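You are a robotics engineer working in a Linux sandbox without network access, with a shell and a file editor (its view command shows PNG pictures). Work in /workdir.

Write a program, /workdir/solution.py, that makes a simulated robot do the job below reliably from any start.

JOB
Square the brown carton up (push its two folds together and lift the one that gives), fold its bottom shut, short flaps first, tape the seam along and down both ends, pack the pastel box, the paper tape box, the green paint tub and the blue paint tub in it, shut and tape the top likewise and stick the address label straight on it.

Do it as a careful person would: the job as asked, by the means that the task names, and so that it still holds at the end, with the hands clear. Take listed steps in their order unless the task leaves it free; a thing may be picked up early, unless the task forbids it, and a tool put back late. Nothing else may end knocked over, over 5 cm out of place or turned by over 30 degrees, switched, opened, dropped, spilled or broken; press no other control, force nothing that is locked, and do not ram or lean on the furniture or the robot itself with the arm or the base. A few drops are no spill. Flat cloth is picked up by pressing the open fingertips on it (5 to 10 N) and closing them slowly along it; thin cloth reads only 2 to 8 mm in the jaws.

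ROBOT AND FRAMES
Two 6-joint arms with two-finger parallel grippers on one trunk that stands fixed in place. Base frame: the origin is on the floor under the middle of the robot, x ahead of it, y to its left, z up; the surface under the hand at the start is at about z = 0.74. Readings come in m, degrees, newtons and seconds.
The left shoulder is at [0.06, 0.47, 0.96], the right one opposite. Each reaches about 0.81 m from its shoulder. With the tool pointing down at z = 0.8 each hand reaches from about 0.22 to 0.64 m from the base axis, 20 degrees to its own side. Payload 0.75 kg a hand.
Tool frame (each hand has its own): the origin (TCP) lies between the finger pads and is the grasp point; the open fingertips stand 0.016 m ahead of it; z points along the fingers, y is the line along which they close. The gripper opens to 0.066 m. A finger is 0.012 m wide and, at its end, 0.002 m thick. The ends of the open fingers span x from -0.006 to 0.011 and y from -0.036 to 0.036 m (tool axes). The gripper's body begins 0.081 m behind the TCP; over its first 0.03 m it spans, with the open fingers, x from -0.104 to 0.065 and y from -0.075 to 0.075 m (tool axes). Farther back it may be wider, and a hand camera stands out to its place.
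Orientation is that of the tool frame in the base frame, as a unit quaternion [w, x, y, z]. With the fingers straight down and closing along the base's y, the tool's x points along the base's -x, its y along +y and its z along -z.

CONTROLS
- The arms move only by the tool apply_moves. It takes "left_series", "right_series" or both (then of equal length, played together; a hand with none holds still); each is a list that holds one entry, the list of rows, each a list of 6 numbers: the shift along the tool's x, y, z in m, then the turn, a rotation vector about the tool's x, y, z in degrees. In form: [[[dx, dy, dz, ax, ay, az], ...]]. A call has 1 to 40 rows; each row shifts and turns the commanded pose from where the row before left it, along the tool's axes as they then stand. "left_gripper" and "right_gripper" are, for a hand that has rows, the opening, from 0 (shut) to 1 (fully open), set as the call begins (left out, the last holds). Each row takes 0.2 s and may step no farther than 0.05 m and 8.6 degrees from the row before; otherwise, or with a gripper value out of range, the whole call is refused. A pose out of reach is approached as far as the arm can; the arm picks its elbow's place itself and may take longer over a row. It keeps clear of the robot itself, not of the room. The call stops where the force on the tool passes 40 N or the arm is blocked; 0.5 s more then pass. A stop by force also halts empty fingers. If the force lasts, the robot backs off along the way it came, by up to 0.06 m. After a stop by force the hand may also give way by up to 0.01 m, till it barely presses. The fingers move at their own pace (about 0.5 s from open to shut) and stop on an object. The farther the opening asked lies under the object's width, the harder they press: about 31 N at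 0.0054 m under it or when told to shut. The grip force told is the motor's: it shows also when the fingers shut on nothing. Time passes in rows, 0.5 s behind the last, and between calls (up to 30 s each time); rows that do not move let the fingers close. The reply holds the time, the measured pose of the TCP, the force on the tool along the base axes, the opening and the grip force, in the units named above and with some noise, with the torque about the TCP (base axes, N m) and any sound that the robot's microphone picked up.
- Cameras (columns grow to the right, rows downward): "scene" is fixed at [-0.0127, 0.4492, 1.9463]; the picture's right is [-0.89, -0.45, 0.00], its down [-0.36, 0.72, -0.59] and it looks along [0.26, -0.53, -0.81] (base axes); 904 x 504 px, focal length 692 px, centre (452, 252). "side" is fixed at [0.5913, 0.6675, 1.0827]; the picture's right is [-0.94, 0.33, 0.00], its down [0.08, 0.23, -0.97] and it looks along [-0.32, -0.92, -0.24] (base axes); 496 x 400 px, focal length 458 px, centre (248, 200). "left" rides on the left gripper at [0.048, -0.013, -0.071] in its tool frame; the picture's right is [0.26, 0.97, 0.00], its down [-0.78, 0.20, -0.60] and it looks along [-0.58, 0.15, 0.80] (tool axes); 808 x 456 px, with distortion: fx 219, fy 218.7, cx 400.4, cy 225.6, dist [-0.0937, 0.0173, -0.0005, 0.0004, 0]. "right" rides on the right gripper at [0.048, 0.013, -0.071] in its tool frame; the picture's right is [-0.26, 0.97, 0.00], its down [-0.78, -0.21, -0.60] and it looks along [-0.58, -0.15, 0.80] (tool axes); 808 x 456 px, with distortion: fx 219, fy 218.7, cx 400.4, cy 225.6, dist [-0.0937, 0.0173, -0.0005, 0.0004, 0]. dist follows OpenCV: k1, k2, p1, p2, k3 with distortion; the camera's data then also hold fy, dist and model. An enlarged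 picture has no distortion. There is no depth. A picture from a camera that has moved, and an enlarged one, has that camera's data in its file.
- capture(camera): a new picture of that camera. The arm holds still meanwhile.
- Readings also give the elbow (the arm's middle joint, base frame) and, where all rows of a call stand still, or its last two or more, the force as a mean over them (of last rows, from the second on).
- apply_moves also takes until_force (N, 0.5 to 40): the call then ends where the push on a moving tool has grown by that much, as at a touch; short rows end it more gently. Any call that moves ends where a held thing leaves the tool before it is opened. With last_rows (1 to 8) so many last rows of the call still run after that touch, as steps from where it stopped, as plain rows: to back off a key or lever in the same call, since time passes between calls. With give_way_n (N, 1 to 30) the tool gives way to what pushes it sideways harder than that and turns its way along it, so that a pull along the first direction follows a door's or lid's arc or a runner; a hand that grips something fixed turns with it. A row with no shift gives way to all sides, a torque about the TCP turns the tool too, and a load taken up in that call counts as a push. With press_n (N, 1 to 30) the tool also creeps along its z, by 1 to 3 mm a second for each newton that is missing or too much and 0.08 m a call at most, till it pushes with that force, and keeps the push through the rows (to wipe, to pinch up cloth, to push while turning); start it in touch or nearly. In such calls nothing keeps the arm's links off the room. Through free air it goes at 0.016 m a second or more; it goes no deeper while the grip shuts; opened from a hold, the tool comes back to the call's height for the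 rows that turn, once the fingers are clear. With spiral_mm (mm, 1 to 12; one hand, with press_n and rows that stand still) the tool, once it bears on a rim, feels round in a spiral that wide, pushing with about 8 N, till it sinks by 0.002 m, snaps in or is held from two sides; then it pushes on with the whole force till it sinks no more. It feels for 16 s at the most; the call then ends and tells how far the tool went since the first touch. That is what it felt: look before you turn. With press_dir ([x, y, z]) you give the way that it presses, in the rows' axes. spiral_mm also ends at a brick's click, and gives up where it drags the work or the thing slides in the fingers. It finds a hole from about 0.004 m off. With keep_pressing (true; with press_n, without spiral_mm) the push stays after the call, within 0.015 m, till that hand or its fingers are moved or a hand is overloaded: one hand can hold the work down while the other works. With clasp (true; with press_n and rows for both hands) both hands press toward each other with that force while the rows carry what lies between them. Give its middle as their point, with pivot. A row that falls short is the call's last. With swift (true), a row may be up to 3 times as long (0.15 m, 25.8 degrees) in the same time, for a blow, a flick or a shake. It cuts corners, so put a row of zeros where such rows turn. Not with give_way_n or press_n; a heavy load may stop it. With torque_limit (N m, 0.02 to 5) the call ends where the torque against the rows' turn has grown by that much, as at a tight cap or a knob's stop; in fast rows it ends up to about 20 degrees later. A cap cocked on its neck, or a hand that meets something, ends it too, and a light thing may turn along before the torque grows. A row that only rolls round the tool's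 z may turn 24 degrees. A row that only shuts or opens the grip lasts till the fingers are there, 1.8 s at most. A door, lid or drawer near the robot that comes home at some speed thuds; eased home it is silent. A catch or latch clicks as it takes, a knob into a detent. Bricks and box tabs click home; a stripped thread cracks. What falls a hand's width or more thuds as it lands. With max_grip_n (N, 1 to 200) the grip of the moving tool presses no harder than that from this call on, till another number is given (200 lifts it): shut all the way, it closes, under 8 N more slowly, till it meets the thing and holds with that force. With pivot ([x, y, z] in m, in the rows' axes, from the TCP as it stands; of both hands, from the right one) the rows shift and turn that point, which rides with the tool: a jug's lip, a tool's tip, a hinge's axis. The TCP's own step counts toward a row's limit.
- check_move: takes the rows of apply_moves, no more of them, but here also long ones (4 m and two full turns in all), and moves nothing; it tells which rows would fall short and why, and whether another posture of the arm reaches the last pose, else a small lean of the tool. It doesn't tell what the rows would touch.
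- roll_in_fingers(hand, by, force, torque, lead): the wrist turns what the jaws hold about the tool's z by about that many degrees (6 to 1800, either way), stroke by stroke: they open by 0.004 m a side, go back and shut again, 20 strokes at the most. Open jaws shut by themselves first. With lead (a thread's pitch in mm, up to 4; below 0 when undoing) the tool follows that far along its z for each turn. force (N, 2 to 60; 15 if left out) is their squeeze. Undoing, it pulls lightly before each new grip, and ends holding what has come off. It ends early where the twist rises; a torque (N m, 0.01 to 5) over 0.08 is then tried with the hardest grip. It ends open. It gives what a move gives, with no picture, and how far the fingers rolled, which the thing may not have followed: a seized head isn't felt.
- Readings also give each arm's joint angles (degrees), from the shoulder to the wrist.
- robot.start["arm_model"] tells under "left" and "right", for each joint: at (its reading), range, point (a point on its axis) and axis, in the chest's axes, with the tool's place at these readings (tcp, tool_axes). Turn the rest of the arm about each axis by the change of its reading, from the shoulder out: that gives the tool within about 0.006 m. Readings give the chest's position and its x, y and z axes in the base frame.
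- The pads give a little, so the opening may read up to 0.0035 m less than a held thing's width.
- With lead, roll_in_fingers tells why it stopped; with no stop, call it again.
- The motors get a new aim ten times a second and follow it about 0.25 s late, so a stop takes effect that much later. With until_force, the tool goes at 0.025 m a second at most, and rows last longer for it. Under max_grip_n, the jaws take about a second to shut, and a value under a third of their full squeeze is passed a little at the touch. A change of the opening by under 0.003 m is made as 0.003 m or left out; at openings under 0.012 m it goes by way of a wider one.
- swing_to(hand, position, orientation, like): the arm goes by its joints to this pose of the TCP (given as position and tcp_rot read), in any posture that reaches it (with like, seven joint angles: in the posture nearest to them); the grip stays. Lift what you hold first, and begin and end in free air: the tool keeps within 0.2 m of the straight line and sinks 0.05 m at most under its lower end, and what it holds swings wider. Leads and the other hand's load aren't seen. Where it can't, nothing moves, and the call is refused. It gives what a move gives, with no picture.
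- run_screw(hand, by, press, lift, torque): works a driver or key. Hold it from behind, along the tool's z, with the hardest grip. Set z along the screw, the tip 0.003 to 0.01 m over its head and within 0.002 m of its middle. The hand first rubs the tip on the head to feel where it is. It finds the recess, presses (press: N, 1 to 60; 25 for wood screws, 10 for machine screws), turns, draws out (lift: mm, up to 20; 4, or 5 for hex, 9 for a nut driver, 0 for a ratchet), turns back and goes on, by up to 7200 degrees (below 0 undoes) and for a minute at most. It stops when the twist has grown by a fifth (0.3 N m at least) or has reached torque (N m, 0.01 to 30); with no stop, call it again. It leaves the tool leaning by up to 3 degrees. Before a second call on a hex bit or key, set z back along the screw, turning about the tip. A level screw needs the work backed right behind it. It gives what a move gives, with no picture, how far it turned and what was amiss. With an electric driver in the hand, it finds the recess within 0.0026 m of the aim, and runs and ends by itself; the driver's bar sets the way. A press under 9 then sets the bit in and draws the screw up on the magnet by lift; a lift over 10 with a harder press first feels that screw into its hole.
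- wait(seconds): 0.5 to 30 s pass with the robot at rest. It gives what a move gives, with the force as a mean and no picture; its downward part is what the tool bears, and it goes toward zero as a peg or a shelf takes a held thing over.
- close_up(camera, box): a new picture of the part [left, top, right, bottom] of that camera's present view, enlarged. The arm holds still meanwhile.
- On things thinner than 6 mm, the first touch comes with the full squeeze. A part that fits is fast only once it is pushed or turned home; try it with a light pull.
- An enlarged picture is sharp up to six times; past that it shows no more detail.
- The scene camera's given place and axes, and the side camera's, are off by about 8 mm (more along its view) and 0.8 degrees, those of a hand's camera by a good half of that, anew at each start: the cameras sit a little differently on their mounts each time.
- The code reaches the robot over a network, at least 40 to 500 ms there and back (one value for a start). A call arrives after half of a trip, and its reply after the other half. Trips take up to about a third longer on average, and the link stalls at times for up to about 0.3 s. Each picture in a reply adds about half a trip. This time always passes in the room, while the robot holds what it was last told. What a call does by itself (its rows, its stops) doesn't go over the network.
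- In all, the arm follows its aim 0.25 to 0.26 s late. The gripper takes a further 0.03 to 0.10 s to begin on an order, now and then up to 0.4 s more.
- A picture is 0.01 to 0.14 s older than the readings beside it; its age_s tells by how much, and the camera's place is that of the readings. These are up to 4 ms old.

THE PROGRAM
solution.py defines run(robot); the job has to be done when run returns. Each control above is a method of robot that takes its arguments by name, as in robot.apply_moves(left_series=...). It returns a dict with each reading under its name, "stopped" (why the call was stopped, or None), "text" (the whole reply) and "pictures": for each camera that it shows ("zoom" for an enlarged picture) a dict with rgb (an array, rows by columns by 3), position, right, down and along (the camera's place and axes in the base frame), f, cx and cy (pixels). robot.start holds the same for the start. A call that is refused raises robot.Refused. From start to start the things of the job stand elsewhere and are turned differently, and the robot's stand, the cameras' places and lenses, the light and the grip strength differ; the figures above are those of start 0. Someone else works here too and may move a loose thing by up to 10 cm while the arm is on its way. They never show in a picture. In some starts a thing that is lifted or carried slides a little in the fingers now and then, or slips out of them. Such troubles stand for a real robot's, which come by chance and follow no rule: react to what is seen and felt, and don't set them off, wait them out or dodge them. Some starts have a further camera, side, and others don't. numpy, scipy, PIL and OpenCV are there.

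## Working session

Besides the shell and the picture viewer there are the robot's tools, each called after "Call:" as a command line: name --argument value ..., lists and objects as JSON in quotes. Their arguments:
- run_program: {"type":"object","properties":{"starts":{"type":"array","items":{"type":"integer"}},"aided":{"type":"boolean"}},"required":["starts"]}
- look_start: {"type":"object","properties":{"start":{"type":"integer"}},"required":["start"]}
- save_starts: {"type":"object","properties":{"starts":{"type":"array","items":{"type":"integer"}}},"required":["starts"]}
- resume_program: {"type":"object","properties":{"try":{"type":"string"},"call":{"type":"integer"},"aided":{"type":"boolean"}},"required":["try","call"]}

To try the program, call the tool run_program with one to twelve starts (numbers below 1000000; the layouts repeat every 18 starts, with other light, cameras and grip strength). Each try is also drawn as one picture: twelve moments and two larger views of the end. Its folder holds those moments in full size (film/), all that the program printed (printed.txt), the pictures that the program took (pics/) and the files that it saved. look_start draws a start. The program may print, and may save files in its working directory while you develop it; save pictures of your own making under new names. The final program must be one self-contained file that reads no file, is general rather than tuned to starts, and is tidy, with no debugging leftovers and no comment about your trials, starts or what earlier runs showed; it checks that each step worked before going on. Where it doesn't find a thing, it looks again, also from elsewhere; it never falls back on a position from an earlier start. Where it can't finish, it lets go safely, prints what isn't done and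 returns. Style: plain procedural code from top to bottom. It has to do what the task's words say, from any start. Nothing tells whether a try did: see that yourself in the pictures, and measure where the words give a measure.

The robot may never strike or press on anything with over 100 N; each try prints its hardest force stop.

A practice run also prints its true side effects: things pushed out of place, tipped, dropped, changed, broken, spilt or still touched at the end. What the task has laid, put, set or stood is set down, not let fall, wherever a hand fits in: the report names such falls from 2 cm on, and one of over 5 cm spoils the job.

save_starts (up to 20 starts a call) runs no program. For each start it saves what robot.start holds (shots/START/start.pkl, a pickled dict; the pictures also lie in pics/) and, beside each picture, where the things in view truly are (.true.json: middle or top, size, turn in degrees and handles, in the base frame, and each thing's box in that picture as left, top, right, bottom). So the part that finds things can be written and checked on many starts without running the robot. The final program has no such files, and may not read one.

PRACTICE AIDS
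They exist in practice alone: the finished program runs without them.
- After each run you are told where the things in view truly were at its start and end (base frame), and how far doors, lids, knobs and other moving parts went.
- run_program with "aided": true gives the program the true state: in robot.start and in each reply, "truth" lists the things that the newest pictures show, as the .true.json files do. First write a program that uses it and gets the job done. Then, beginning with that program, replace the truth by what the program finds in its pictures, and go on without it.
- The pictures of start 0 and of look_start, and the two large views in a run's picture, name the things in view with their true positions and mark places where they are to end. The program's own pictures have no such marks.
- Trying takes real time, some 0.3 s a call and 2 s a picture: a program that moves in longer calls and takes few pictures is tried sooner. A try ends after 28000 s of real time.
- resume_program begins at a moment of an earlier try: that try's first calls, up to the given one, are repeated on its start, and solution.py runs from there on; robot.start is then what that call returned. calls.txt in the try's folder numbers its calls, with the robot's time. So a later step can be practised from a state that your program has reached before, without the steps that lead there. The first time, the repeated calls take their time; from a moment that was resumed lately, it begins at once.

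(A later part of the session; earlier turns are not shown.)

```bash
cd /workdir && cat src/a_motion.py src/h_run.py
```

```text
from itertools import product

import numpy as np
import cv2
from scipy.ndimage import map_coordinates
from scipy.optimize import least_squares
from scipy.spatial.transform import Rotation

HANDS = ('left', 'right')
X, Y, Z = np.eye(3)
TABLE, STAND, STAND_EDGE = 0.74, 0.833, 0.17
OPEN = 0.066
TIP = np.array([0.002, 0.0, 0.016])
LIMITS = np.array([[-175, 175], [-104, 70], [2, 178], [-175, 175], [-105, 126], [-175, 175]], float)
GIVE = np.array([0.57, 0.22, 0.22, 0.9, 0.9, 0.0])
WRIST_TO_TOOL = np.array([[0, 0, 1], [0, 1, 0], [-1, 0, 0.0]])
S = {}


class Failed(Exception):
    """A step could not be done."""


# ---------------------------------------------------------------- geometry

def V(*a):
    return np.array(a, float)


def cs(deg):
    return np.cos(np.radians(deg)), np.sin(np.radians(deg))


def wrap(deg, period=360):
    return (deg + period / 2) % period - period / 2


def rot(axis, deg):
    c, s = cs(deg)
    x, y, z = axis
    return c * np.eye(3) + s * np.array([[0, -z, y], [z, 0, -x], [-y, x, 0]]) + (1 - c) * np.outer(axis, axis)


def turn_of(R):
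    return np.degrees(Rotation.from_matrix(R).as_rotvec())


def turned(vector):
    return Rotation.from_rotvec(np.radians(vector)).as_matrix()


def heading(d):
    return np.degrees(np.arctan2(d[1], d[0]))


def axes(yaw):
    c, s = cs(yaw)
    return V(c, s, 0), V(-s, c, 0)


def aim(yaw=0, pitch=0, roll=0):
    """Tool axes: the fingers rise by pitch from straight down toward yaw, then roll about themselves."""
    return rot(Z, yaw) @ rot(Y, -pitch) @ np.diag([-1.0, 1, -1]) @ rot(Z, roll)


def put(point, R, part=TIP):
    """The tool pose that brings a part of the hand (tool axes) to a point."""
    return point - R @ part, R


# -------------------------------------------------------------- kinematics

def shoulder(h):
    return V(0.06, 0.47 if h == 'left' else -0.47, 0.96)


def chain(h, q):
    """Elbow, wrist, TCP and tool axes at these joint angles."""
    s = -1 if h == 'left' else 1
    R = rot(Z, s * q[0]) @ rot(Y, q[1])
    elbow = shoulder(h) + R @ V(0.06, 0, 0.3)
    R = R @ rot(Y, q[2] - 90)
    wrist = elbow + 0.3 * R[:, 0]
    R = R @ rot(X, s * q[3]) @ rot(Y, q[4]) @ rot(X, s * q[5])
    return elbow, wrist, wrist + 0.2 * R[:, 0], R @ WRIST_TO_TOOL


def fk(h, q):
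    return chain(h, q)[2:]


def ik(h, p, R):
    """Joint angles for a pose, with the elbow up and the wrist bent down; None where the arm can't take it."""
    s = -1 if h == 'left' else 1
    w = p - 0.2 * R[:, 2] - shoulder(h)
    a, b, d = np.hypot(0.06, 0.3), 0.3, np.linalg.norm(w)
    if not 0.05 < d < a + b - 0.003:
        return None
    rise = np.degrees(np.arcsin(w[2] / d) + np.arccos((a * a + d * d - b * b) / (2 * a * d)))
    q2 = np.degrees(np.arctan2(0.3, 0.06)) - rise
    q3 = 270 - np.degrees(np.arccos((a * a + b * b - d * d) / (2 * a * b))) - rise - q2
    M = (rot(Z, heading(w)) @ rot(Y, q2 + q3 - 90)).T @ R @ WRIST_TO_TOOL.T
    q4 = np.degrees(np.arctan2(M[1, 0], -M[2, 0]))
    q6 = np.degrees(np.arctan2(M[0, 1], M[0, 2]))
    q = V(s * heading(w), q2, q3, s * q4, np.degrees(np.arccos(np.clip(M[0, 0], -1, 1))), s * q6)
    read = q - S['offset', h]
    return q if (read > LIMITS[:, 0] + 1).all() and (read < LIMITS[:, 1] - 1).all() else None


def play(h, q):
    """Middle and half width of the band in which sag and friction let each joint rest off its command."""
    elbow, wrist, tcp, R = chain(h, q)
    s = -1 if h == 'left' else 1
    out, side = axes(heading(wrist - shoulder(h)))
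    parts = [(0.75, (elbow + wrist) / 2), (0.75, wrist + 0.085 * R[:, 2])]
    g3 = 9.81 * sum(m * (p - elbow) @ out for m, p in parts)
    g2 = 9.81 * sum(m * (p - shoulder(h)) @ out for m, p in parts + [(0.4, elbow)])
    forearm = (wrist - elbow) / 0.3
    hinges = [(s * Z, shoulder(h)), (side, shoulder(h)), (side, elbow), (s * forearm, wrist),
              (rot(forearm, s * q[3]) @ side, wrist), (s * R[:, 2], wrist)]
    force = -S['push', h] - 9.81 * S['load', h] * Z
    torque = np.array([axis @ np.cross(tcp - p, force) for axis, p in hinges])
    middle = V(0, 0.13 + 0.19 * g2, 0.175 * g3 - 0.07, 0, 0, 0) + GIVE * torque
    half = V(0.18, 0.58 + 0.08 * abs(g2 + torque[1]), 0.23 + 0.075 * abs(g3 + torque[2]), 0.2, 0.25, 0.2)
    return middle + S['trim', h], half


# ------------------------------------------------------------------ motion

def take(reply):
    """Keep the readings of a reply, with the joints' offsets put right."""
    for h in HANDS:
        if h + '_position' in reply:
            q = np.delete(np.array(reply[h + '_joint angles'], float), 2)
            p, R = fk(h, q + S['offset', h])
            S['read', h] = q
            S['at', h] = p + reply[h + '_position'] - fk(h, q)[0], R
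            S['gap', h] = reply[h + '_finger_gap']
            S['force', h] = np.array(reply.get(h + '_mean force', reply[h + '_wrist_force']))
    for line in reply.get('text', '').split('\n'):
        if line.startswith('heard:'):
            S['heard'] += line[6:].replace(',', ' ').split()
    return reply


def call(name, **args):
    return take(getattr(S['robot'], name)(**args))


def wait(seconds):
    while seconds > 0:
        call('wait', seconds=float(np.clip(seconds, 0.5, 30)))
        seconds -= 30


def joints(h):
    return S['read', h] + S['offset', h]


def goal(h):
    return fk(h, S['goal', h])


def swing_joints(h, q):
    """An absolute move by the joints; it also makes the controller's command known again."""
    order = q - S['offset', h] - play(h, q)[0]
    p, R = fk(h, order)
    x, y, z, w = Rotation.from_matrix(R).as_quat()
    reply = call('swing_to', hand=h, position=p.tolist(), orientation=[w, x, y, z], like=np.insert(order, 2, 0).tolist())
    S['goal', h], S['order', h] = q, order
    if reply['stopped']:
        S['goal', h], S['order', h] = joints(h), S['read', h]
    return reply


def relax(*hands):
    """Command the hands to where they are."""
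    for h in hands:
        swing_joints(h, joints(h))


def send(orders, grip={}, **options):
    """Play lists of commanded joint angles, equally long, for one hand or both."""
    poses = {h: [fk(h, q) for q in [S['order', h]] + o] for h, o in orders.items()}
    rows = {h: [] for h in orders}
    for k in range(len(next(iter(orders.values())))):
        steps = {h: (p[k], p[k + 1][0] - p[k][0], turn_of(p[k][1].T @ p[k + 1][1])) for h, p in poses.items()}
        n = int(max(max(np.linalg.norm(d) / 0.049, np.linalg.norm(t) / 8.5) for _, d, t in steps.values())) + 1
        for h, ((_, R), d, t) in steps.items():
            rows[h] += [np.r_[(R @ turned(t * i / n)).T @ d / n, t / n].round(9).tolist() for i in range(n)]
    count = len(next(iter(rows.values())))
    size = -(-count // -(-count // 40))
    for first in range(0, count, size):
        args = {h + '_series': [r[first:first + size]] for h, r in rows.items()}
        args.update({h + '_gripper': float(np.clip(g / OPEN, 0, 1)) for h, g in grip.items()})
        reply = call('apply_moves', **args, **options)
        if not reply['stopped'] and 'out of reach' in reply['text']:
            reply['stopped'] = 'out of reach'
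        if reply['stopped']:
            wait(0.5)
            relax(*(HANDS if 'now the measured one' in reply['text'] else orders))
            return reply['stopped']
    for h, o in orders.items():
        S['order', h] = o[-1]
    return None


def drive(paths, grip={}, hold=0, **options):
    """Follow lists of true joint angles, taking up the friction on the way and letting go of it at the end."""
    orders = {}
    for h, path in paths.items():
        last, side, orders[h] = S['goal', h], np.zeros(6), []
        for q in path:
            middle, half = play(h, q)
            side = np.where(np.abs(q - last) > 0.01, np.sign(q - last), side)
            orders[h].append(q - S['offset', h] - middle + side * half)
            last = q
        orders[h] += [orders[h][-1]] * 2 + [last - S['offset', h] - middle] * (1 + hold)
        S['goal', h] = last
    return send(orders, grip, **options)


def move(ways, step=0.03, turn=6, **options):
    """Take one hand or both along straight lines through poses (point, axes); None keeps either."""
    ways = {h: w if isinstance(w, list) else [w] for h, w in ways.items()}
    paths = {h: [] for h in ways}
    now = {h: goal(h) for h in ways}
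    for k in range(max(map(len, ways.values()))):
        legs = {}
        for h, way in ways.items():
            p, R = way[min(k, len(way) - 1)]
            p, R = now[h][0] if p is None else p, now[h][1] if R is None else R
            legs[h] = now[h], p - now[h][0], turn_of(now[h][1].T @ R)
            now[h] = p, R
        n = int(max(max(np.linalg.norm(d) / step, np.linalg.norm(t) / turn) for _, d, t in legs.values()) - 1e-6) + 1
        for h, ((p, R), d, t) in legs.items():
            for i in range(1, n + 1):
                q = ik(h, p + d * i / n, R @ turned(t * i / n))
                if q is None or np.abs(q - (paths[h] or [S['goal', h]])[-1]).max() > 60:
                    raise Failed('the %s arm has no way to %s' % (h, np.round(p + d, 3)))
                paths[h].append(q)
    return drive(paths, **options)


def go(h, *way, grip=None, **options):
    return move({h: list(way) or [(None, None)]}, grip={} if grip is None else {h: grip}, **options)


def set_jaws(gap, hands=HANDS, **options):
    poses = {h: goal(h) for h in hands}
    for _ in range(4):
        if not move(poses, grip={h: gap for h in hands}, hold=2, **options):
            return


def shift(h, d, **options):
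    return go(h, (goal(h)[0] + d, None), **options)


def lag(h):
    """How far the hand is from where it was sent."""
    return S['at', h][0] - goal(h)[0]


def settle(*hands, within=0.0015):
    """In free air, correct what the friction model has missed."""
    for _ in range(4):
        off = [h for h in hands if np.linalg.norm(lag(h)) > within]
        if not off:
            return
        paths = {h: [S['goal', h]] for h in off}
        for h in off:
            S['trim', h] = np.clip(S['trim', h] + 0.5 * (joints(h) - S['goal', h]), -1.5, 1.5)
            S['goal', h] = joints(h)
        drive(paths)


def swing_path(h, q, over):
    """Joint angles that turn the hand as a move by the joints would, but keep it on a line, or a bow over it, if the arm can."""
    start, here, there = S['goal', h], goal(h)[0], fk(h, q)[0]
    n = int(max((np.linalg.norm(there - here) + 2 * over) / 0.035, np.abs(q - start).max() / 7)) + 1
    path = [start]
    for t in np.arange(1, n + 1) / n:
        plain = start + (q - start) * t
        p, R = fk(h, plain)
        for share in (1, 0.75, 0.5, 0.25, 0):
            step = ik(h, p + share * (here + (there - here) * t + over * np.sqrt(4 * t * (1 - t)) * Z - p), R)
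            if step is not None and np.abs(step - path[-1]).max() < 25:
                break
        path.append(plain if step is None else step)
    return path[1:]


def swing(h, pose, grip=None):
    """Go to a pose through free air; if the hand is stopped on the way, try a higher one."""
    q = ik(h, *pose)
    if q is None:
        raise Failed('the %s arm cannot reach %s' % (h, np.round(pose[0], 3)))
    for over in (0, 0.04, 0.08):
        if not drive({h: swing_path(h, q, over)}, {} if grip is None else {h: grip}):
            return
    raise Failed('the %s arm is held up on its way to %s' % (h, np.round(pose[0], 3)))


def begin(robot):
    S.clear()
    S.update(robot=robot, heard=[], taken={})
    for h in HANDS:
        S['offset', h], S['trim', h] = np.zeros((2, 6))
        S['load', h], S['push', h] = 0.0, np.zeros(3)
    take(robot.start)
    relax(*HANDS)
# ------------------------------------------------------------------ the job

STEPS = [
    ('look the table over', get_ready),
    ('set the goods aside', clear_table),
    ('square the carton up', square_up),
    ('stand it bottom up', stand_up),
    ('fold the bottom shut', fold_shut),
    ('tape the bottom', tape_seam),
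    ('turn the carton over', flip),
    ('open its top wide', splay),
    ('pack the goods', pack_all),
    ('fold the top shut', fold_shut),
    ('tape the top', tape_seam),
    ('stick the label on', stick_label),
]


def let_go():
    """Put back whatever is held and take the hands away."""
    S['push', 'left'] = S['push', 'right'] = 0 * Z
    if S['load', 'right']:
        rise('right', 1.2)
        lay_gun()
    if S['taken']:
        move({h: [drawn_in(h, V(*p[:2], goal(h)[0][2]), R), (p, R)] for h, (p, R) in S['taken'].items()}, step=0.01)
    set_jaws(OPEN)
    rest('right', 'left')


def run(robot):
    begin(robot)
    for k, (_, step) in enumerate(STEPS):
        try:
            step()
        except (Failed, robot.Refused) as reason:
            print('Stopped, as %s. Not done: %s.' % (reason, '; '.join(name for name, _ in STEPS[k:])))
            break
    try:
        let_go()
    except (Failed, robot.Refused) as reason:
        print('The hands are not clear, as %s.' % reason)
```

```bash
cd /workdir && cat src/b_vision.py src/c_goods.py
```

```text
# ------------------------------------------------------------------ seeing

FINGER = [(0.017, (-0.007, 0.012), (-0.001, 0.004)), (-0.03, (-0.022, 0.016), (0, 0.028)), (-0.065, (-0.05, 0.01), (0, 0.04))]


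def finger(side, gap):
    """Points along the edges of a finger, in tool axes."""
    rings = np.array([[V(x, side * (gap / 2 + y), z) for x in xs for y in ys] for z, xs, ys in FINGER])
    return np.linspace(rings[:-1], rings[1:], 6).reshape(-1, 3)


def prepare(name, raw):
    """A picture without its distortion, with the readings that place its camera."""
    rgb = raw['rgb']
    K = np.array([[raw['f'], 0, raw['cx']], [0, raw.get('fy', raw['f']), raw['cy']], [0, 0, 1]])
    if 'dist' in raw:
        plain = K + np.array([[0, 0, 44], [0, 0, 24], [0, 0, 0]])
        size = rgb.shape[1] + 88, rgb.shape[0] + 48
        maps = cv2.initUndistortRectifyMap(K, np.array(raw['dist'], float), None, plain, size, cv2.CV_32FC1)
        rgb, K = cv2.remap(rgb, *maps, cv2.INTER_CUBIC), plain
    pic = dict(name=name, rgb=cv2.GaussianBlur(rgb.astype(np.float32), (0, 0), 0.6), K=K, q=S.get(('read', name)),
               told=(np.array(raw['position']), np.c_[raw['right'], raw['down'], raw['along']]))
    place(pic)
    free = np.uint8(rgb.max(2) > 0)
    if name in HANDS:
        p, R = fk(name, joints(name))
        for s in (-1, 1):
            paint(free, project(pic, finger(s, S['gap', name]) @ R.T + p), 0)
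    pic['free'] = cv2.erode(free, np.ones((5, 5))).astype(np.float32)
    return pic


def place(pic):
    """Put the camera where the calibration says that it truly is."""
    name, (eye, M) = pic['name'], pic['told']
    mount = S.get(('mount', name), np.zeros(6))
    p, R, p1, R1 = 0, np.eye(3), 0, np.eye(3)
    if name in HANDS:
        (p, R), (p1, R1) = fk(name, pic['q']), fk(name, pic['q'] + S['offset', name])
    pic['eye'] = p1 + R1 @ (R.T @ (eye - p) + mount[3:] / 1000)
    pic['lens'] = pic['K'] @ (R1 @ turned(mount[:3]) @ R.T @ M).T
    return pic


def picture(name):
    return prepare(name, call('capture', camera=name)['pictures'][name])


def project(pic, points):
    w = (points - pic['eye']) @ pic['lens'].T
    return w[..., :2] / np.maximum(w[..., 2:], 0.005)


def paint(image, corners, value):
    cv2.fillConvexPoly(image, np.int32(cv2.convexHull(np.float32(np.clip(corners, -20000, 20000))) * 8), value, shift=3)


def sample(image, uv, order=1):
    return map_coordinates(image, [uv[..., 1], uv[..., 0]], order=order, cval=np.nan)


def grid(low, high, z, cell):
    x, y = np.meshgrid(np.arange(low[0], high[0], cell), np.arange(low[1], high[1], cell))
    return np.dstack([x, y, np.full_like(x, z)])


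def balance(pics):
    """Take the colour cast of a camera from the grey table, which is bluer than the carton in any light."""
    points = grid((0.25, -0.5), (0.6, 0.2), TABLE, 0.005)
    rgb = np.vstack([np.stack([sample(p['rgb'][..., k], project(p, points)).ravel() for k in range(3)], 1) for p in pics])
    rgb = rgb[(rgb.min(1) > 70) & (rgb.max(1) < 250)]
    tint = np.log(rgb / rgb.mean(1, keepdims=True))
    warmth = tint[:, 0] - tint[:, 2]
    middle = np.median(tint[warmth <= np.percentile(warmth, 40)], 0)
    for width in (0.12, 0.08):
        middle = np.median(tint[np.abs(tint - middle).max(1) < width], 0)
    S['white', pics[0]['name']] = np.exp(middle).astype(np.float32)


def paper(rgb):
    """How near each pixel comes to the whitest thing round it, with fine print left out."""
    white = cv2.morphologyEx(rgb.min(2), cv2.MORPH_CLOSE, np.ones((5, 5)))
    return 3 * white / (cv2.dilate(white, np.ones((81, 81))) + 1) - 2


def shade(pic, kind):
    """How much each pixel has of a colour, from 0 to 1."""
    if kind not in pic:
        white = S['white', pic['name']]
        r, g, b = np.minimum(pic['rgb'] / white, 250 / white.max()).transpose(2, 0, 1)
        total = r + g + b + 40
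        pic[kind] = np.clip({
            'tan': lambda: (r - b) / np.where(r < 249 / white.max(), 0.2 * total, 25),
            'green': lambda: (g - np.maximum(r, b)) / total / 0.15,
            'blue': lambda: (b - r - np.maximum(g - b, 0)) / total / 0.1,
            'pink': lambda: (np.minimum(r, b) - g - 6) / 14,
            'pale': lambda: 1.2 - (r - b) / total / 0.12,
            'paper': lambda: paper(pic['rgb']),
            'light': lambda: (total - 40) / 765,
            'bright': lambda: (total - 430) / 170,
            'bright green': lambda: np.minimum((total - 430) / 170, (np.minimum(g - b, 2 * (g - r) + 20) - 10) / 20),
            'bright blue': lambda: np.minimum((total - 430) / 170, (np.minimum(b - g, b - r) + 30) / 15),
        }[kind](), 0, 1)
    return pic[kind]


def solid(corner, a, b, c, step=0.01):
    """Points along the edges of a block, and the edges' directions."""
    points, ways = [], []
    for d, e, f in ((a, b, c), (b, c, a), (c, a, b)):
        size = np.linalg.norm(d)
        n = int(size / step + 0.37)
        line = corner + np.outer(np.arange(n) + 0.5, d) / max(n, 1)
        points += [line, line + e, line + f, line + e + f]
        ways.append(np.tile(d / size, (4 * n, 1)))
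    return np.vstack(points), np.vstack(ways), corner + np.array(list(np.ndindex(2, 2, 2))) @ np.array([a, b, c])


def drum(middle, radius, half):
    """The same for an upright cylinder."""
    ring = np.array([V(*cs(angle), 0) for angle in range(0, 360, 5)])
    rims = np.vstack([middle + radius * ring + z * Z for z in (-half, half)])
    sides = np.vstack([middle + radius * ring[::2] + z * Z for z in np.linspace(-half, half, 7)[1:-1]])
    return np.vstack([rims, sides]), np.vstack([np.cross(Z, ring)] * 2 + [np.tile(Z, (len(sides), 1))]), rims


def carton(shear, low=(0, 0, 0, 0), high=(0, 0, 0, 0)):
    """Walls and flaps about the carton's middle, x along the seam. The flaps go round from the long one at -y; 90 is shut."""
    e = V(*cs(shear), 0)
    folds = [-0.1 * X - 0.07 * e, 0.1 * X - 0.07 * e, 0.1 * X + 0.07 * e, -0.1 * X + 0.07 * e]
    parts = []
    for k in range(4):
        a, side = folds[k], folds[(k + 1) % 4] - folds[k]
        size = 0.14 if k % 2 else 0.2
        out, half = np.cross(side / size, Z), 0.047 if k % 2 else 0.0505
        parts.append(solid(a - half * Z, side, 2 * half * Z, 0.0036 * out))
        for s, angles in ((-1, low), (1, high)):
            co, si = cs(angles[k])
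            face = co * out + s * si * Z
            parts.append(solid(a + 0.0025 * side / size + s * half * Z + 0.0018 * (out - face), side * (1 - 0.005 / size),
                               0.0703 * (s * co * Z - si * out), 0.0036 * face))
    return parts


def posed(parts, p, R):
    return [(points @ R.T + p, ways @ R.T, corners @ R.T + p) for points, ways, corners in parts]


def edges(pic, parts, kind, reach):
    """Which points of a model make its outline, the picture's edge nearest to each, and the way across that edge."""
    points, ways = [np.vstack([part[k] for part in parts]) for k in (0, 1)]
    cover = np.zeros(pic['rgb'].shape[:2], np.uint8)
    for part in parts:
        paint(cover, project(pic, part[2]), 1)
    cover = cover.astype(np.float32)
    uv = project(pic, points)
    out = (project(pic, points + 0.001 * ways) - uv)[:, ::-1] * V(1, -1)
    out /= np.linalg.norm(out, axis=1, keepdims=True) + 1e-9
    out[sample(cover, uv + 2 * out) > sample(cover, uv - 2 * out)] *= -1
    free = (sample(cover, uv + 1.5 * out) < 0.5) & (sample(cover, uv + 5 * out) < 0.5) & (sample(cover, uv - 2 * out) > 0.5)
    which = np.flatnonzero(free & (sample(pic['free'], uv) > 0.5) & ((points - pic['eye']) @ pic['lens'][2] > 0.02))
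    uv, out = uv[which], out[which]
    steps = np.arange(-reach - 3, reach + 3.1, 0.5)
    line = uv[:, None] + steps[:, None] * out[:, None]
    colour, light = sample(shade(pic, kind), line), sample(shade(pic, 'light'), line)
    n = len(steps) - 12
    fall = np.nan_to_num(sum(colour[:, k:k + n] - colour[:, k + 7:k + 7 + n] for k in range(6)) / 6)
    fall *= (light[:, 12:] > 0.55 * light[:, :-12]) & (light[:, 12:] > 0.2)
    best = np.clip((fall * (1 - 0.3 * np.abs(steps[6:-6]) / reach)).argmax(1), 1, n - 2)
    a, b, c = [fall[np.arange(len(uv)), best + k] for k in (-1, 0, 1)]
    off = steps[best + 6] + 0.5 * np.clip((a - c) / (2 * (a - 2 * b + c) - 1e-9), -0.5, 0.5)
    found = b > 0.25
    hidden = (sample(pic['rgb'].min(2), uv - 3 * out) > 243) | (sample(shade(pic, 'light'), uv + 4 * out) < 0.2)
    return which[found], (uv + off[:, None] * out)[found], out[found], np.sum(found | ~hidden)


def fit(pics, model, x, spread, kind, reaches):
    """Fit the outline of model(x) to the pictures, heeding stray edges little; gives x and the share of the outline that agrees."""
    first, spread = np.array(x, float), np.array(spread, float)

    def misses(z, seen, prior=True):
        parts = model(first + z * spread)
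        points = np.vstack([part[0] for part in parts])
        return np.concatenate([((project(pic, points[which]) - at) * out).sum(1)
                               for pic, (which, at, out, _) in zip(pics, seen)] + [z] * prior)

    def loss(square):
        prior = np.arange(len(square)) >= len(square) - len(first)
        return np.where(prior, [square, 1 + 0 * square, 0 * square], [np.log1p(square), 1 / (1 + square), -1 / (1 + square) ** 2])

    z = np.zeros(len(first))
    for reach in reaches:
        parts = model(first + z * spread)
        seen = [edges(pic, parts, kind, reach) for pic in pics]
        z = least_squares(misses, z, args=(seen,), loss=loss, f_scale=max(0.7, reach / 5), max_nfev=8).x
    return first + z * spread, np.sum(np.abs(misses(z, seen, False)) < 1.5) / max(40, sum(s[3] for s in seen))


def from_above(pics, kind, points):
    """A colour over a level grid, as the mean of the pictures that show each cell."""
    total, weight = 0, 0.3
    for pic in pics:
        uv = np.float32(project(pic, points))
        free = cv2.remap(pic['free'], uv, None, cv2.INTER_LINEAR)
        total = total + free * cv2.remap(shade(pic, kind), uv, None, cv2.INTER_LINEAR)
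        weight = weight + free
    return total / weight


def match(pics, name, base, low, high, yaws, cell):
    """How well, where and how turned a thing's top fits best, when it stands at the height base."""
    pattern, size, height = TOPS[name][:3]
    patterns = [pattern] + ([GLARING[name]] if base == STAND and name in GLARING else [])
    points = grid(V(*low) - size, V(*high) + size, base + height, cell)
    n = int(size / cell)
    x, y = np.meshgrid(*[np.arange(-n, n + 1) * cell] * 2)
    maps = {kind: from_above(pics, kind, points) for pattern in patterns for kind, _, _ in pattern(x, y)}
    best = -1, None
    for pattern, yaw in product(patterns, yaws):
        co, si = cs(yaw)
        scores = []
        for kind, inside, beside in pattern(co * x + si * y, co * y - si * x):
            inside = np.clip(0.5 - inside / cell, 0, 1)
            beside = np.clip(0.5 - beside / cell, 0, 1) * (1 - inside)
            scores.append(cv2.matchTemplate(maps[kind], np.float32(inside / inside.sum() - beside / beside.sum()), cv2.TM_CCORR))
        score = np.prod(np.maximum(scores, 0), 0) ** (1 / len(scores))
        score *= (points[n:-n, n:-n, 0] < STAND_EDGE - 0.01) | (base != STAND)
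        i, j = np.unravel_index(score.argmax(), score.shape)
        if score[i, j] > best[0]:
            best = score[i, j], V(*points[i + n, j + n, :2], yaw)
    return best


def oblong(x, y, length, width):
    """The distance from an oblong's outline, below zero inside."""
    return np.maximum(np.abs(x) - length / 2, np.abs(y) - width / 2)


def patch(kind, distance, rim):
    """A shape that has more of a colour than the rim round it."""
    return kind, distance, distance - rim


def pastel_top(x, y):
    bars = lambda first, count: oblong(x + 0.038 - 0.0095 * (first + count / 2), y + 0.009, 0.0095 * count, 0.026)
    return [patch('tan', bars(0, 3), 0.008), patch('green', bars(3, 1), 0.008), patch('blue', bars(4, 3), 0.008)]


def gun_top(x, y):
    roll, handle = np.hypot(x - 0.037, y - 0.010), oblong(x + 0.088, y + 0.015, 0.13, 0.022)
    return [patch('tan', np.abs(roll - 0.0455) - 0.0075, 0.01), patch('blue', roll - 0.037, 0.012), patch('blue', handle, 0.012)]


def label_top(x, y):
    """The label on its dark feeder, with the strip of backing that shows to either side."""
    sides = [('paper', oblong(x - s * 0.018, y - 0.016, 0.024, 0.058), oblong(x - s * 0.041, y - 0.03, 0.022, 0.086)) for s in (-1, 1)]
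    return sides + [('paper', oblong(x, y - 0.033, 0.06, 0.024), oblong(x, y - 0.062, 0.06, 0.034)),
                    ('paper', oblong(abs(x) - 0.038, y + 0.018, 0.016, 0.01), oblong(abs(x) - 0.038, y + 0.003, 0.016, 0.02))]


def tape_box_top(x, y, kind='pink'):
    d = oblong(x, y, 0.085, 0.048)
    return [(kind, np.maximum(d, -d - 0.005), np.maximum(-d, d - 0.007))]


# For each thing: the pattern of its top, that pattern's radius and height, the yaws to try and the least good score.
TOPS = {
    'flat carton': (lambda x, y: [patch('tan', oblong(x - 0.07, y, 0.34, 0.24), 0.04)], 0.33, 0.008, range(-180, 0, 5), 0.4),
    'carton': (lambda x, y: [patch('tan', oblong(x, y, 0.24, 0.18), 0.08)], 0.21, 0.0, range(-110, 30, 10), 0.2),
    'pastel box': (pastel_top, 0.056, 0.02, range(0, 360, 10), 0.16),
    'paper tape box': (tape_box_top, 0.06, 0.03, range(0, 180, 8), 0.25),
    'green paint tub': (lambda x, y: [patch('green', np.hypot(x, y) - 0.022, 0.008)], 0.032, 0.041, [0], 0.35),
    'blue paint tub': (lambda x, y: [patch('blue', np.hypot(x, y) - 0.022, 0.008)], 0.032, 0.041, [0], 0.35),
    'tape gun': (gun_top, 0.17, 0.05, range(-60, 300, 5), 0.3),
    'address label': (label_top, 0.095, 0.075, range(-150, -29, 6), 0.42),
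    'stuck label': (lambda x, y: [patch('pale', oblong(x, y, 0.09, 0.06), 0.006)], 0.065, 0.0, range(0, 180, 6), 0.25),
}
# On the dark stand the cameras may overexpose a top, so that little is left of its colour.
GLARING = {
    'paper tape box': lambda x, y: tape_box_top(x, y, 'bright'),
    'green paint tub': lambda x, y: [patch('bright green', np.hypot(x, y) - 0.022, 0.008)],
    'blue paint tub': lambda x, y: [patch('bright blue', np.hypot(x, y) - 0.022, 0.008)],
}


def spot(pics, name, base=TABLE, span=0.12):
    """Look for a thing round its last known place; where it is seen, that place is brought up to date."""
    yaws, least = TOPS[name][3:]
    near = S['seen', name][:2]
    at = match(pics, name, base, near - span, near + span, yaws, 0.003)[1]
    score, at = match(pics, name, base, at[:2] - 0.008, at[:2] + 0.008, at[2] + np.arange(-8, 9) if len(yaws) > 1 else yaws, 0.001)
    if score > least:
        S['seen', name] = at
    return score > least


def lying(x, y, yaw, shear, parts=None):
    """The carton lying on a long wall whose middle is at x, y."""
    u, v = axes(yaw)
    co, si = cs(shear)
    return posed(parts or carton(shear), V(x, y, TABLE + 0.0036) + 0.07 * (co * u + si * Z), np.c_[u, Z, -v])


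def spot_flat(pics, yaws):
    return match(pics, 'flat carton', TABLE, (0.15, -0.45), (0.6, 0.05), yaws, 0.006)[1]


def slits(pics, at):
    """How clearly the dark slits between the upper flaps show, if the flat carton lies this way round."""
    points = grid((0.032, 0.06), (0.049, 0.115), 0.012, 0.002)
    points = np.vstack([points, points * V(1, -1, 1)]) @ rot(Z, at[2]).T + V(*at[:2], TABLE)
    return np.ptp(from_above(pics, 'light', points).mean(0))


def calibrate(pics):
    """Find the joints' offsets and the cameras' mounts from many views of the flat carton, and its place too."""
    for name in HANDS + ('scene',):
        balance([pic for pic in pics if pic['name'] == name])
    flat = carton(2)

    def model(x):
        S['offset', 'left'], S['mount', 'left'], S['offset', 'right'], S['mount', 'right'], S['mount', 'scene'] = x[3:].reshape(5, 6)
        for pic in pics:
            place(pic)
        return lying(*x[:3], 2, flat)

    spread = [0.05, 0.05, 10] + ([3] * 6 + [0.4] * 3 + [5] * 3) * 2 + [0.8] * 3 + [10] * 3
    start = spot_flat(pics, TOPS['flat carton'][3])
    for _ in range(2):
        x, share = fit(pics, model, np.r_[start, np.zeros(30)], spread, 'tan', (40, 30, 20, 12, 7, 4, 3))
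        model(x)
        start = V(*(x[:2] + 0.14 * axes(x[2])[0][:2]), x[2] + 180)
        if slits(pics, x) > slits(pics, start):
            break
    return x[:3], share
# ----------------------------------------------------------- getting ready

SIDE = {'left': 1, 'right': -1}
BITE, SLACK = 0.013, 0.015
BODY = np.array([V(x, y, z) for x, z in ((0.045, -0.05), (0.068, -0.055), (-0.104, -0.095)) for y in (-0.03, 0, 0.03)])
# Length, width and height of the goods, and where they wait on the robot's stand.
GOODS = {
    'pastel box': (0.09, 0.052, 0.02, (0.02, 0.04)),
    'paper tape box': (0.085, 0.048, 0.03, (0.1, 0.04)),
    'green paint tub': (0.044, 0.044, 0.041, (0.02, -0.07)),
    'blue paint tub': (0.044, 0.044, 0.041, (0.1, -0.07)),
}
# Poses (x, y, z, yaw, pitch, roll) that see the flat carton from all round, with every joint moving.
VIEWS = {
    'right': [(0.42, -0.25, 0.95, 140, 20, -30), (0.26, -0.46, 0.96, 60, 45, 15), (0.27, -0.47, 0.98, 55, 45, 165),
              (0.2, -0.24, 0.96, 10, 45, 45), (0.26, -0.03, 0.95, -40, 45, -30), (0.21, -0.07, 0.96, -40, 45, 150)],
    'left': [(0.45, 0.12, 0.96, -105, 55, 0), (0.23, 0.18, 1.02, -75, 60, -30), (0.24, -0.03, 0.95, -50, 45, 135),
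             (0.21, -0.1, 0.95, -25, 50, 0), (0.29, 0.1, 0.97, -75, 60, -135), (0.43, 0.17, 0.97, -100, 65, 180)],
}


def base_of(name):
    return STAND if S['seen', name][0] < STAND_EDGE else TABLE


def carry_height():
    return 0.98 if ('seen', 'carton') in S else 0.935


def stretch(h, p, R):
    return np.linalg.norm(p - 0.2 * R[:, 2] - shoulder(h))


def reach_pitch(h, point):
    """How far the fingers must rise from straight down to reach a point."""
    return np.clip(250 * (np.linalg.norm((point - shoulder(h))[:2]) - 0.52), 0, 40)


def elbow_out(h, p, R):
    q = ik(h, p, R)
    return q is not None and q[1] < -25 and SIDE[h] * (chain(h, q)[0] - shoulder(h))[1] > 0.075


def drawn_in(h, p, R):
    """The pose, moved level toward the shoulder as far as the arm needs, or away from it where the elbow would stick out behind."""
    inward = -axes(heading(p - 0.2 * R[:, 2] - shoulder(h)))[0]
    while stretch(h, p, R) > 0.59:
        p = p + 0.005 * inward
    while stretch(h, p, R) < 0.4 and elbow_out(h, p, R):
        p = p - 0.005 * inward
    return p, R


def rise(h, z, **options):
    p, R = goal(h)
    if p[2] < z - 0.005:
        go(h, drawn_in(h, V(*p[:2], z), R), **options)


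def rest(*hands):
    for h in hands:
        home = V(0.3, 0.36 * SIDE[h], 1.05)
        if np.linalg.norm(goal(h)[0] - home) > 0.005:
            rise(h, 1.0)
            swing(h, (home, aim(-20 * SIDE[h])), grip=OPEN)


def look_at(h, point, distance, yaw, pitch, roll=0):
    R = aim(yaw, pitch, roll)
    swing(h, drawn_in(h, point - distance * R[:, 2], R))
    return picture(h)


def get_ready():
    """Calibrate arms and cameras on the flat carton."""
    for attempt in range(3):
        rest(*HANDS)
        pics = [picture('scene')]
        for h, views in VIEWS.items():
            for view in views:
                swing(h, (V(*view[:3]), aim(*view[3:])))
                pics.append(picture(h))
            rest(h)
        S['seen', 'flat carton'], share = calibrate(pics)
        wait(0.5)
        relax(*HANDS)
        if share > 0.8 - 0.1 * attempt:
            return
    raise Failed('the flat carton was not made out')


def survey(names, attempt=0):
    """Find the rough places of things on the table or the stand."""
    rest('right')
    rise('left', 1.0)
    pics = [picture('scene')]
    areas = [(TABLE, (STAND_EDGE, -0.35), (0.68, 0.3))] + [(STAND, (-0.12, -0.3), (STAND_EDGE, 0.25))] * (attempt > 0)
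    for x, y in [(0.44, 0.1), (0.28, 0.0)] + [(0.33, -0.13), (0.1, 0.0)] * (attempt > 0):
        pics.append(look_at('left', V(x, y, TABLE), 0.28, -20 - 25 * (attempt % 3), 15 * (x > 0.4) + 10 * (attempt % 2)))
    for name in names:
        S['seen', name] = max((match(pics, name, *area, TOPS[name][3], 0.003) for area in areas), key=lambda found: found[0])[1]


# --------------------------------------------------------------- the goods

def clearance(points, name):
    """How near some points come to the stand, the label, its feeder, the carton and the other goods."""
    label = S['seen', 'address label']
    blocks = [(V(0, 0, 0), 2 * STAND_EDGE, 1.0, STAND - TABLE), (label, 0.06, 0.09, 0.08), (label + 0.038 * axes(label[2])[1], 0.12, 0.118, 0.08)]
    blocks += [(S['seen', other], *GOODS[other][:2], GOODS[other][2] + base_of(other) - TABLE) for other in GOODS if other != name]
    if ('seen', 'carton') in S:
        blocks += [(S['seen', 'carton'], 0.21, 0.15, 0.175), (S['seen', 'carton'], 0.2, 0.25, 0.15)]
    else:
        blocks += [(S['seen', 'flat carton'] + 0.07 * axes(S['seen', 'flat carton'][2])[0], 0.34, 0.24, 0.006)]
    gaps = []
    for at, length, width, height in blocks:
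        x, y, z = ((points - V(*at[:2], TABLE)) @ rot(Z, at[2])).T
        gaps.append(np.maximum(np.hypot(x, y) - width / 2 if length == width else oblong(x, y, length, width), z - height).min())
    return min(gaps)


def hand_room(h, p, R, gap, name):
    """The room round the hand in a pose, or None out of reach. The controller keeps the pose that it reads off the stand."""
    q = ik(h, p, R)
    if q is None or abs(q[5]) > 155 or q[4] < 8 or stretch(h, p + 0.05 * Z, R) > 0.594:
        return None
    hand = np.vstack([finger(-1, gap), finger(1, gap), BODY])
    p1, R1 = fk(h, q - S['offset', h])
    x, _, z = (hand @ R1.T + p1).T
    return min(clearance(hand @ R.T + p, name), np.maximum(x - STAND_EDGE, z - STAND).min() - 0.004)


def parking(h, name, pitch):
    """A pose in reach that sets a thing, taken at this pitch, down in its place on the stand."""
    _, width, height, slot = GOODS[name]
    for turn in (0,) if 'box' in name else (0, 45, -45, 90, -90, 135, -135):
        pose = put(V(*slot, STAND + height - BITE), aim(turn - 90 * SIDE[h], pitch))
        if hand_room(h, *pose, width, name) is not None:
            return pose
    return None


def plan_grip(name, at):
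    """The room that the hand has when a thing at this place is best taken, and which hand that is, its pitch and its axes."""
    _, width, height, _ = GOODS[name]
    tip = V(*at[:2], (STAND if at[0] < STAND_EDGE else TABLE) + height - BITE)
    best = np.inf, (-1, None, 0, None)
    for h in HANDS:
        out = heading(tip - shoulder(h))
        ways = (at[2], at[2] + 180) if 'box' in name else out + np.arange(-90, 91, 15)
        pitches = [pitch for pitch in range(-25, 36, 5) if parking(h, name, pitch)]
        for tilt, pitch, way in product((0, -6, 6), pitches, ways):
            cost = abs(pitch) + 0.1 * abs(wrap(way - out)) + 2 * abs(tilt)
            p, R = put(tip, rot(axes(way)[0], tilt) @ aim(way, pitch))
            room = hand_room(h, p, R, width + SLACK, name) if cost < best[0] else None
            if room is not None:
                best = min(best, (cost + 5000 * max(0.008 - room, 0), (room, h, pitch, R)), key=lambda plan: plan[0])
    return best[1]


def slide(h, start, end, force, grip, part=TIP):
    """Press on a thing at one (point, axes) and draw it over the table to another."""
    swing(h, drawn_in(h, *put(V(*start[0][:2], carry_height()), start[1])), grip=grip)
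    go(h, put(start[0] + 0.012 * Z, start[1], part))
    settle(h)
    go(h, put(*start, part), step=0.005)
    S['push', h] = -force * Z
    go(h)
    go(h, put(*end, part), step=0.008, turn=2)
    S['push', h] = 0 * Z
    shift(h, 0.04 * Z, step=0.01)
    rise(h, carry_height())


def pull_clear(h, name):
    """Draw a box that is hemmed in to where the hand has more room."""
    (length, width, height, _), at = GOODS[name], S['seen', name]
    rim = solid(V(-length, -width, 0) / 2, length * X, width * Y, 0.004 * Z)[0] @ rot(Z, at[2]).T + V(*at[:2], TABLE)
    top = V(*at[:2], TABLE + height)
    steps = [size * axes(way)[0] for size in (0.025, 0.045) for way in range(0, 360, 30)]
    step = max(steps, key=lambda d: min(plan_grip(name, at + d)[0], clearance(rim + d, name), 0.015))
    R = aim(0, -15) if top[0] < 0.27 else aim(heading(top - shoulder(h)), reach_pitch(h, top + step))
    slide(h, (top, R), (top + step, R), 5, 0)
    S['seen', name] = at + step


def find(h, name, base, attempt):
    """Look at a thing from close by, following it till it lies before the hand; where its top glares, from either side."""
    for roll, aside in ((0, 0), (90, 0.09), (-90, 0.09)):
        for _ in range(3):
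            top = V(*S['seen', name][:2], base + TOPS[name][2])
            view = heading(top - shoulder(h)), min(reach_pitch(h, top) + 15 * (attempt % 2), 40), roll
            if not spot([look_at(h, top + aside * aim(*view)[:, 0], 0.15, *view)], name, base):
                break
            if np.linalg.norm(S['seen', name][:2] - top[:2]) < 0.06:
                return True
    return False


def holds(h, width):
    return abs(S['gap', h] - width + 0.001) < 0.004


def grasp(h, name, R):
    """Check a thing's place from just above it, take it and lift it. False if it has moved or did not come along.

    If this view has missed it before and yet it was found in the same place again, glare is to blame and that look must do."""
    _, width, height, _ = GOODS[name]
    before, base = S['seen', name], base_of(name)
    above = put(V(*before[:2], base + height + 0.03), R)
    swing(h, drawn_in(h, V(*above[0][:2], carry_height()), above[1]), grip=width + SLACK)
    go(h, above)
    seen = spot([picture(h)], name, base, 0.03) or np.linalg.norm(S.get(('missed', name), 0) - before[:2]) < 0.01
    S['missed', name] = before[:2] * (not seen)
    if seen and np.linalg.norm(S['seen', name][:2] - before[:2]) < 0.015:
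        x, y, yaw = S['seen', name]
        p, R = put(V(x, y, base + height - BITE), rot(Z, wrap(yaw - before[2], 180)) @ R)
        go(h, (p + 0.025 * Z, R))
        settle(h)
        go(h, (p, R), step=0.01)
        if lag(h)[2] < 0.007:
            go(h, grip=0, hold=4, max_grip_n=12)
            if holds(h, width):
                go(h, (p + 0.05 * Z, R), step=0.01)
                rise(h, carry_height())
                if holds(h, width):
                    S['taken'] = {h: (p, R)}
                    return True
        go(h, grip=width + SLACK, hold=1)
    rise(h, carry_height())
    return False


def release(h, gap):
    go(h, grip=gap, hold=2)
    S['taken'] = {}


def park(name):
    """Set one of the goods on the stand, out of the carton's way."""
    _, width, _, slot = GOODS[name]
    for attempt in range(8):
        h = min(HANDS, key=lambda h: np.linalg.norm(S['seen', name][:2] - shoulder(h)[:2]))
        rest(*set(HANDS) - {h})
        if not find(h, name, base_of(name), attempt):
            survey([name], attempt + 1)
            continue
        room, hand, pitch, R = plan_grip(name, S['seen', name])
        if room < 0.004 and 'box' in name and attempt < 4:
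            pull_clear(h, name)
            continue
        if hand is None:
            break
        h = hand
        rest(*set(HANDS) - {h})
        if not grasp(h, name, R):
            continue
        p, R = parking(h, name, pitch)
        swing(h, drawn_in(h, V(*p[:2], carry_height()), R))
        if not holds(h, width):
            release(h, OPEN)
            survey([name], attempt + 1)
            continue
        go(h, (p + 0.015 * Z, R))
        settle(h)
        go(h, (p - 0.001 * Z, R), step=0.005)
        release(h, OPEN)
        rise(h, carry_height())
        S['seen', name] = V(*slot, 90)
        return
    raise Failed('the %s could not be taken' % name)


def clear_table():
    """Set the goods aside, the tall ones first, but one that is hemmed in only after its neighbours."""
    if not any(find_gun(attempt) for attempt in range(3)):
        raise Failed('the tape gun was not found')
    survey(list(GOODS) + ['address label'])
    waiting = sorted(GOODS, key=lambda name: -GOODS[name][2])
    while waiting:
        name = max(waiting, key=lambda name: min(plan_grip(name, S['seen', name])[0], 0.005))
        park(name)
        waiting.remove(name)
    rest(*HANDS)
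```

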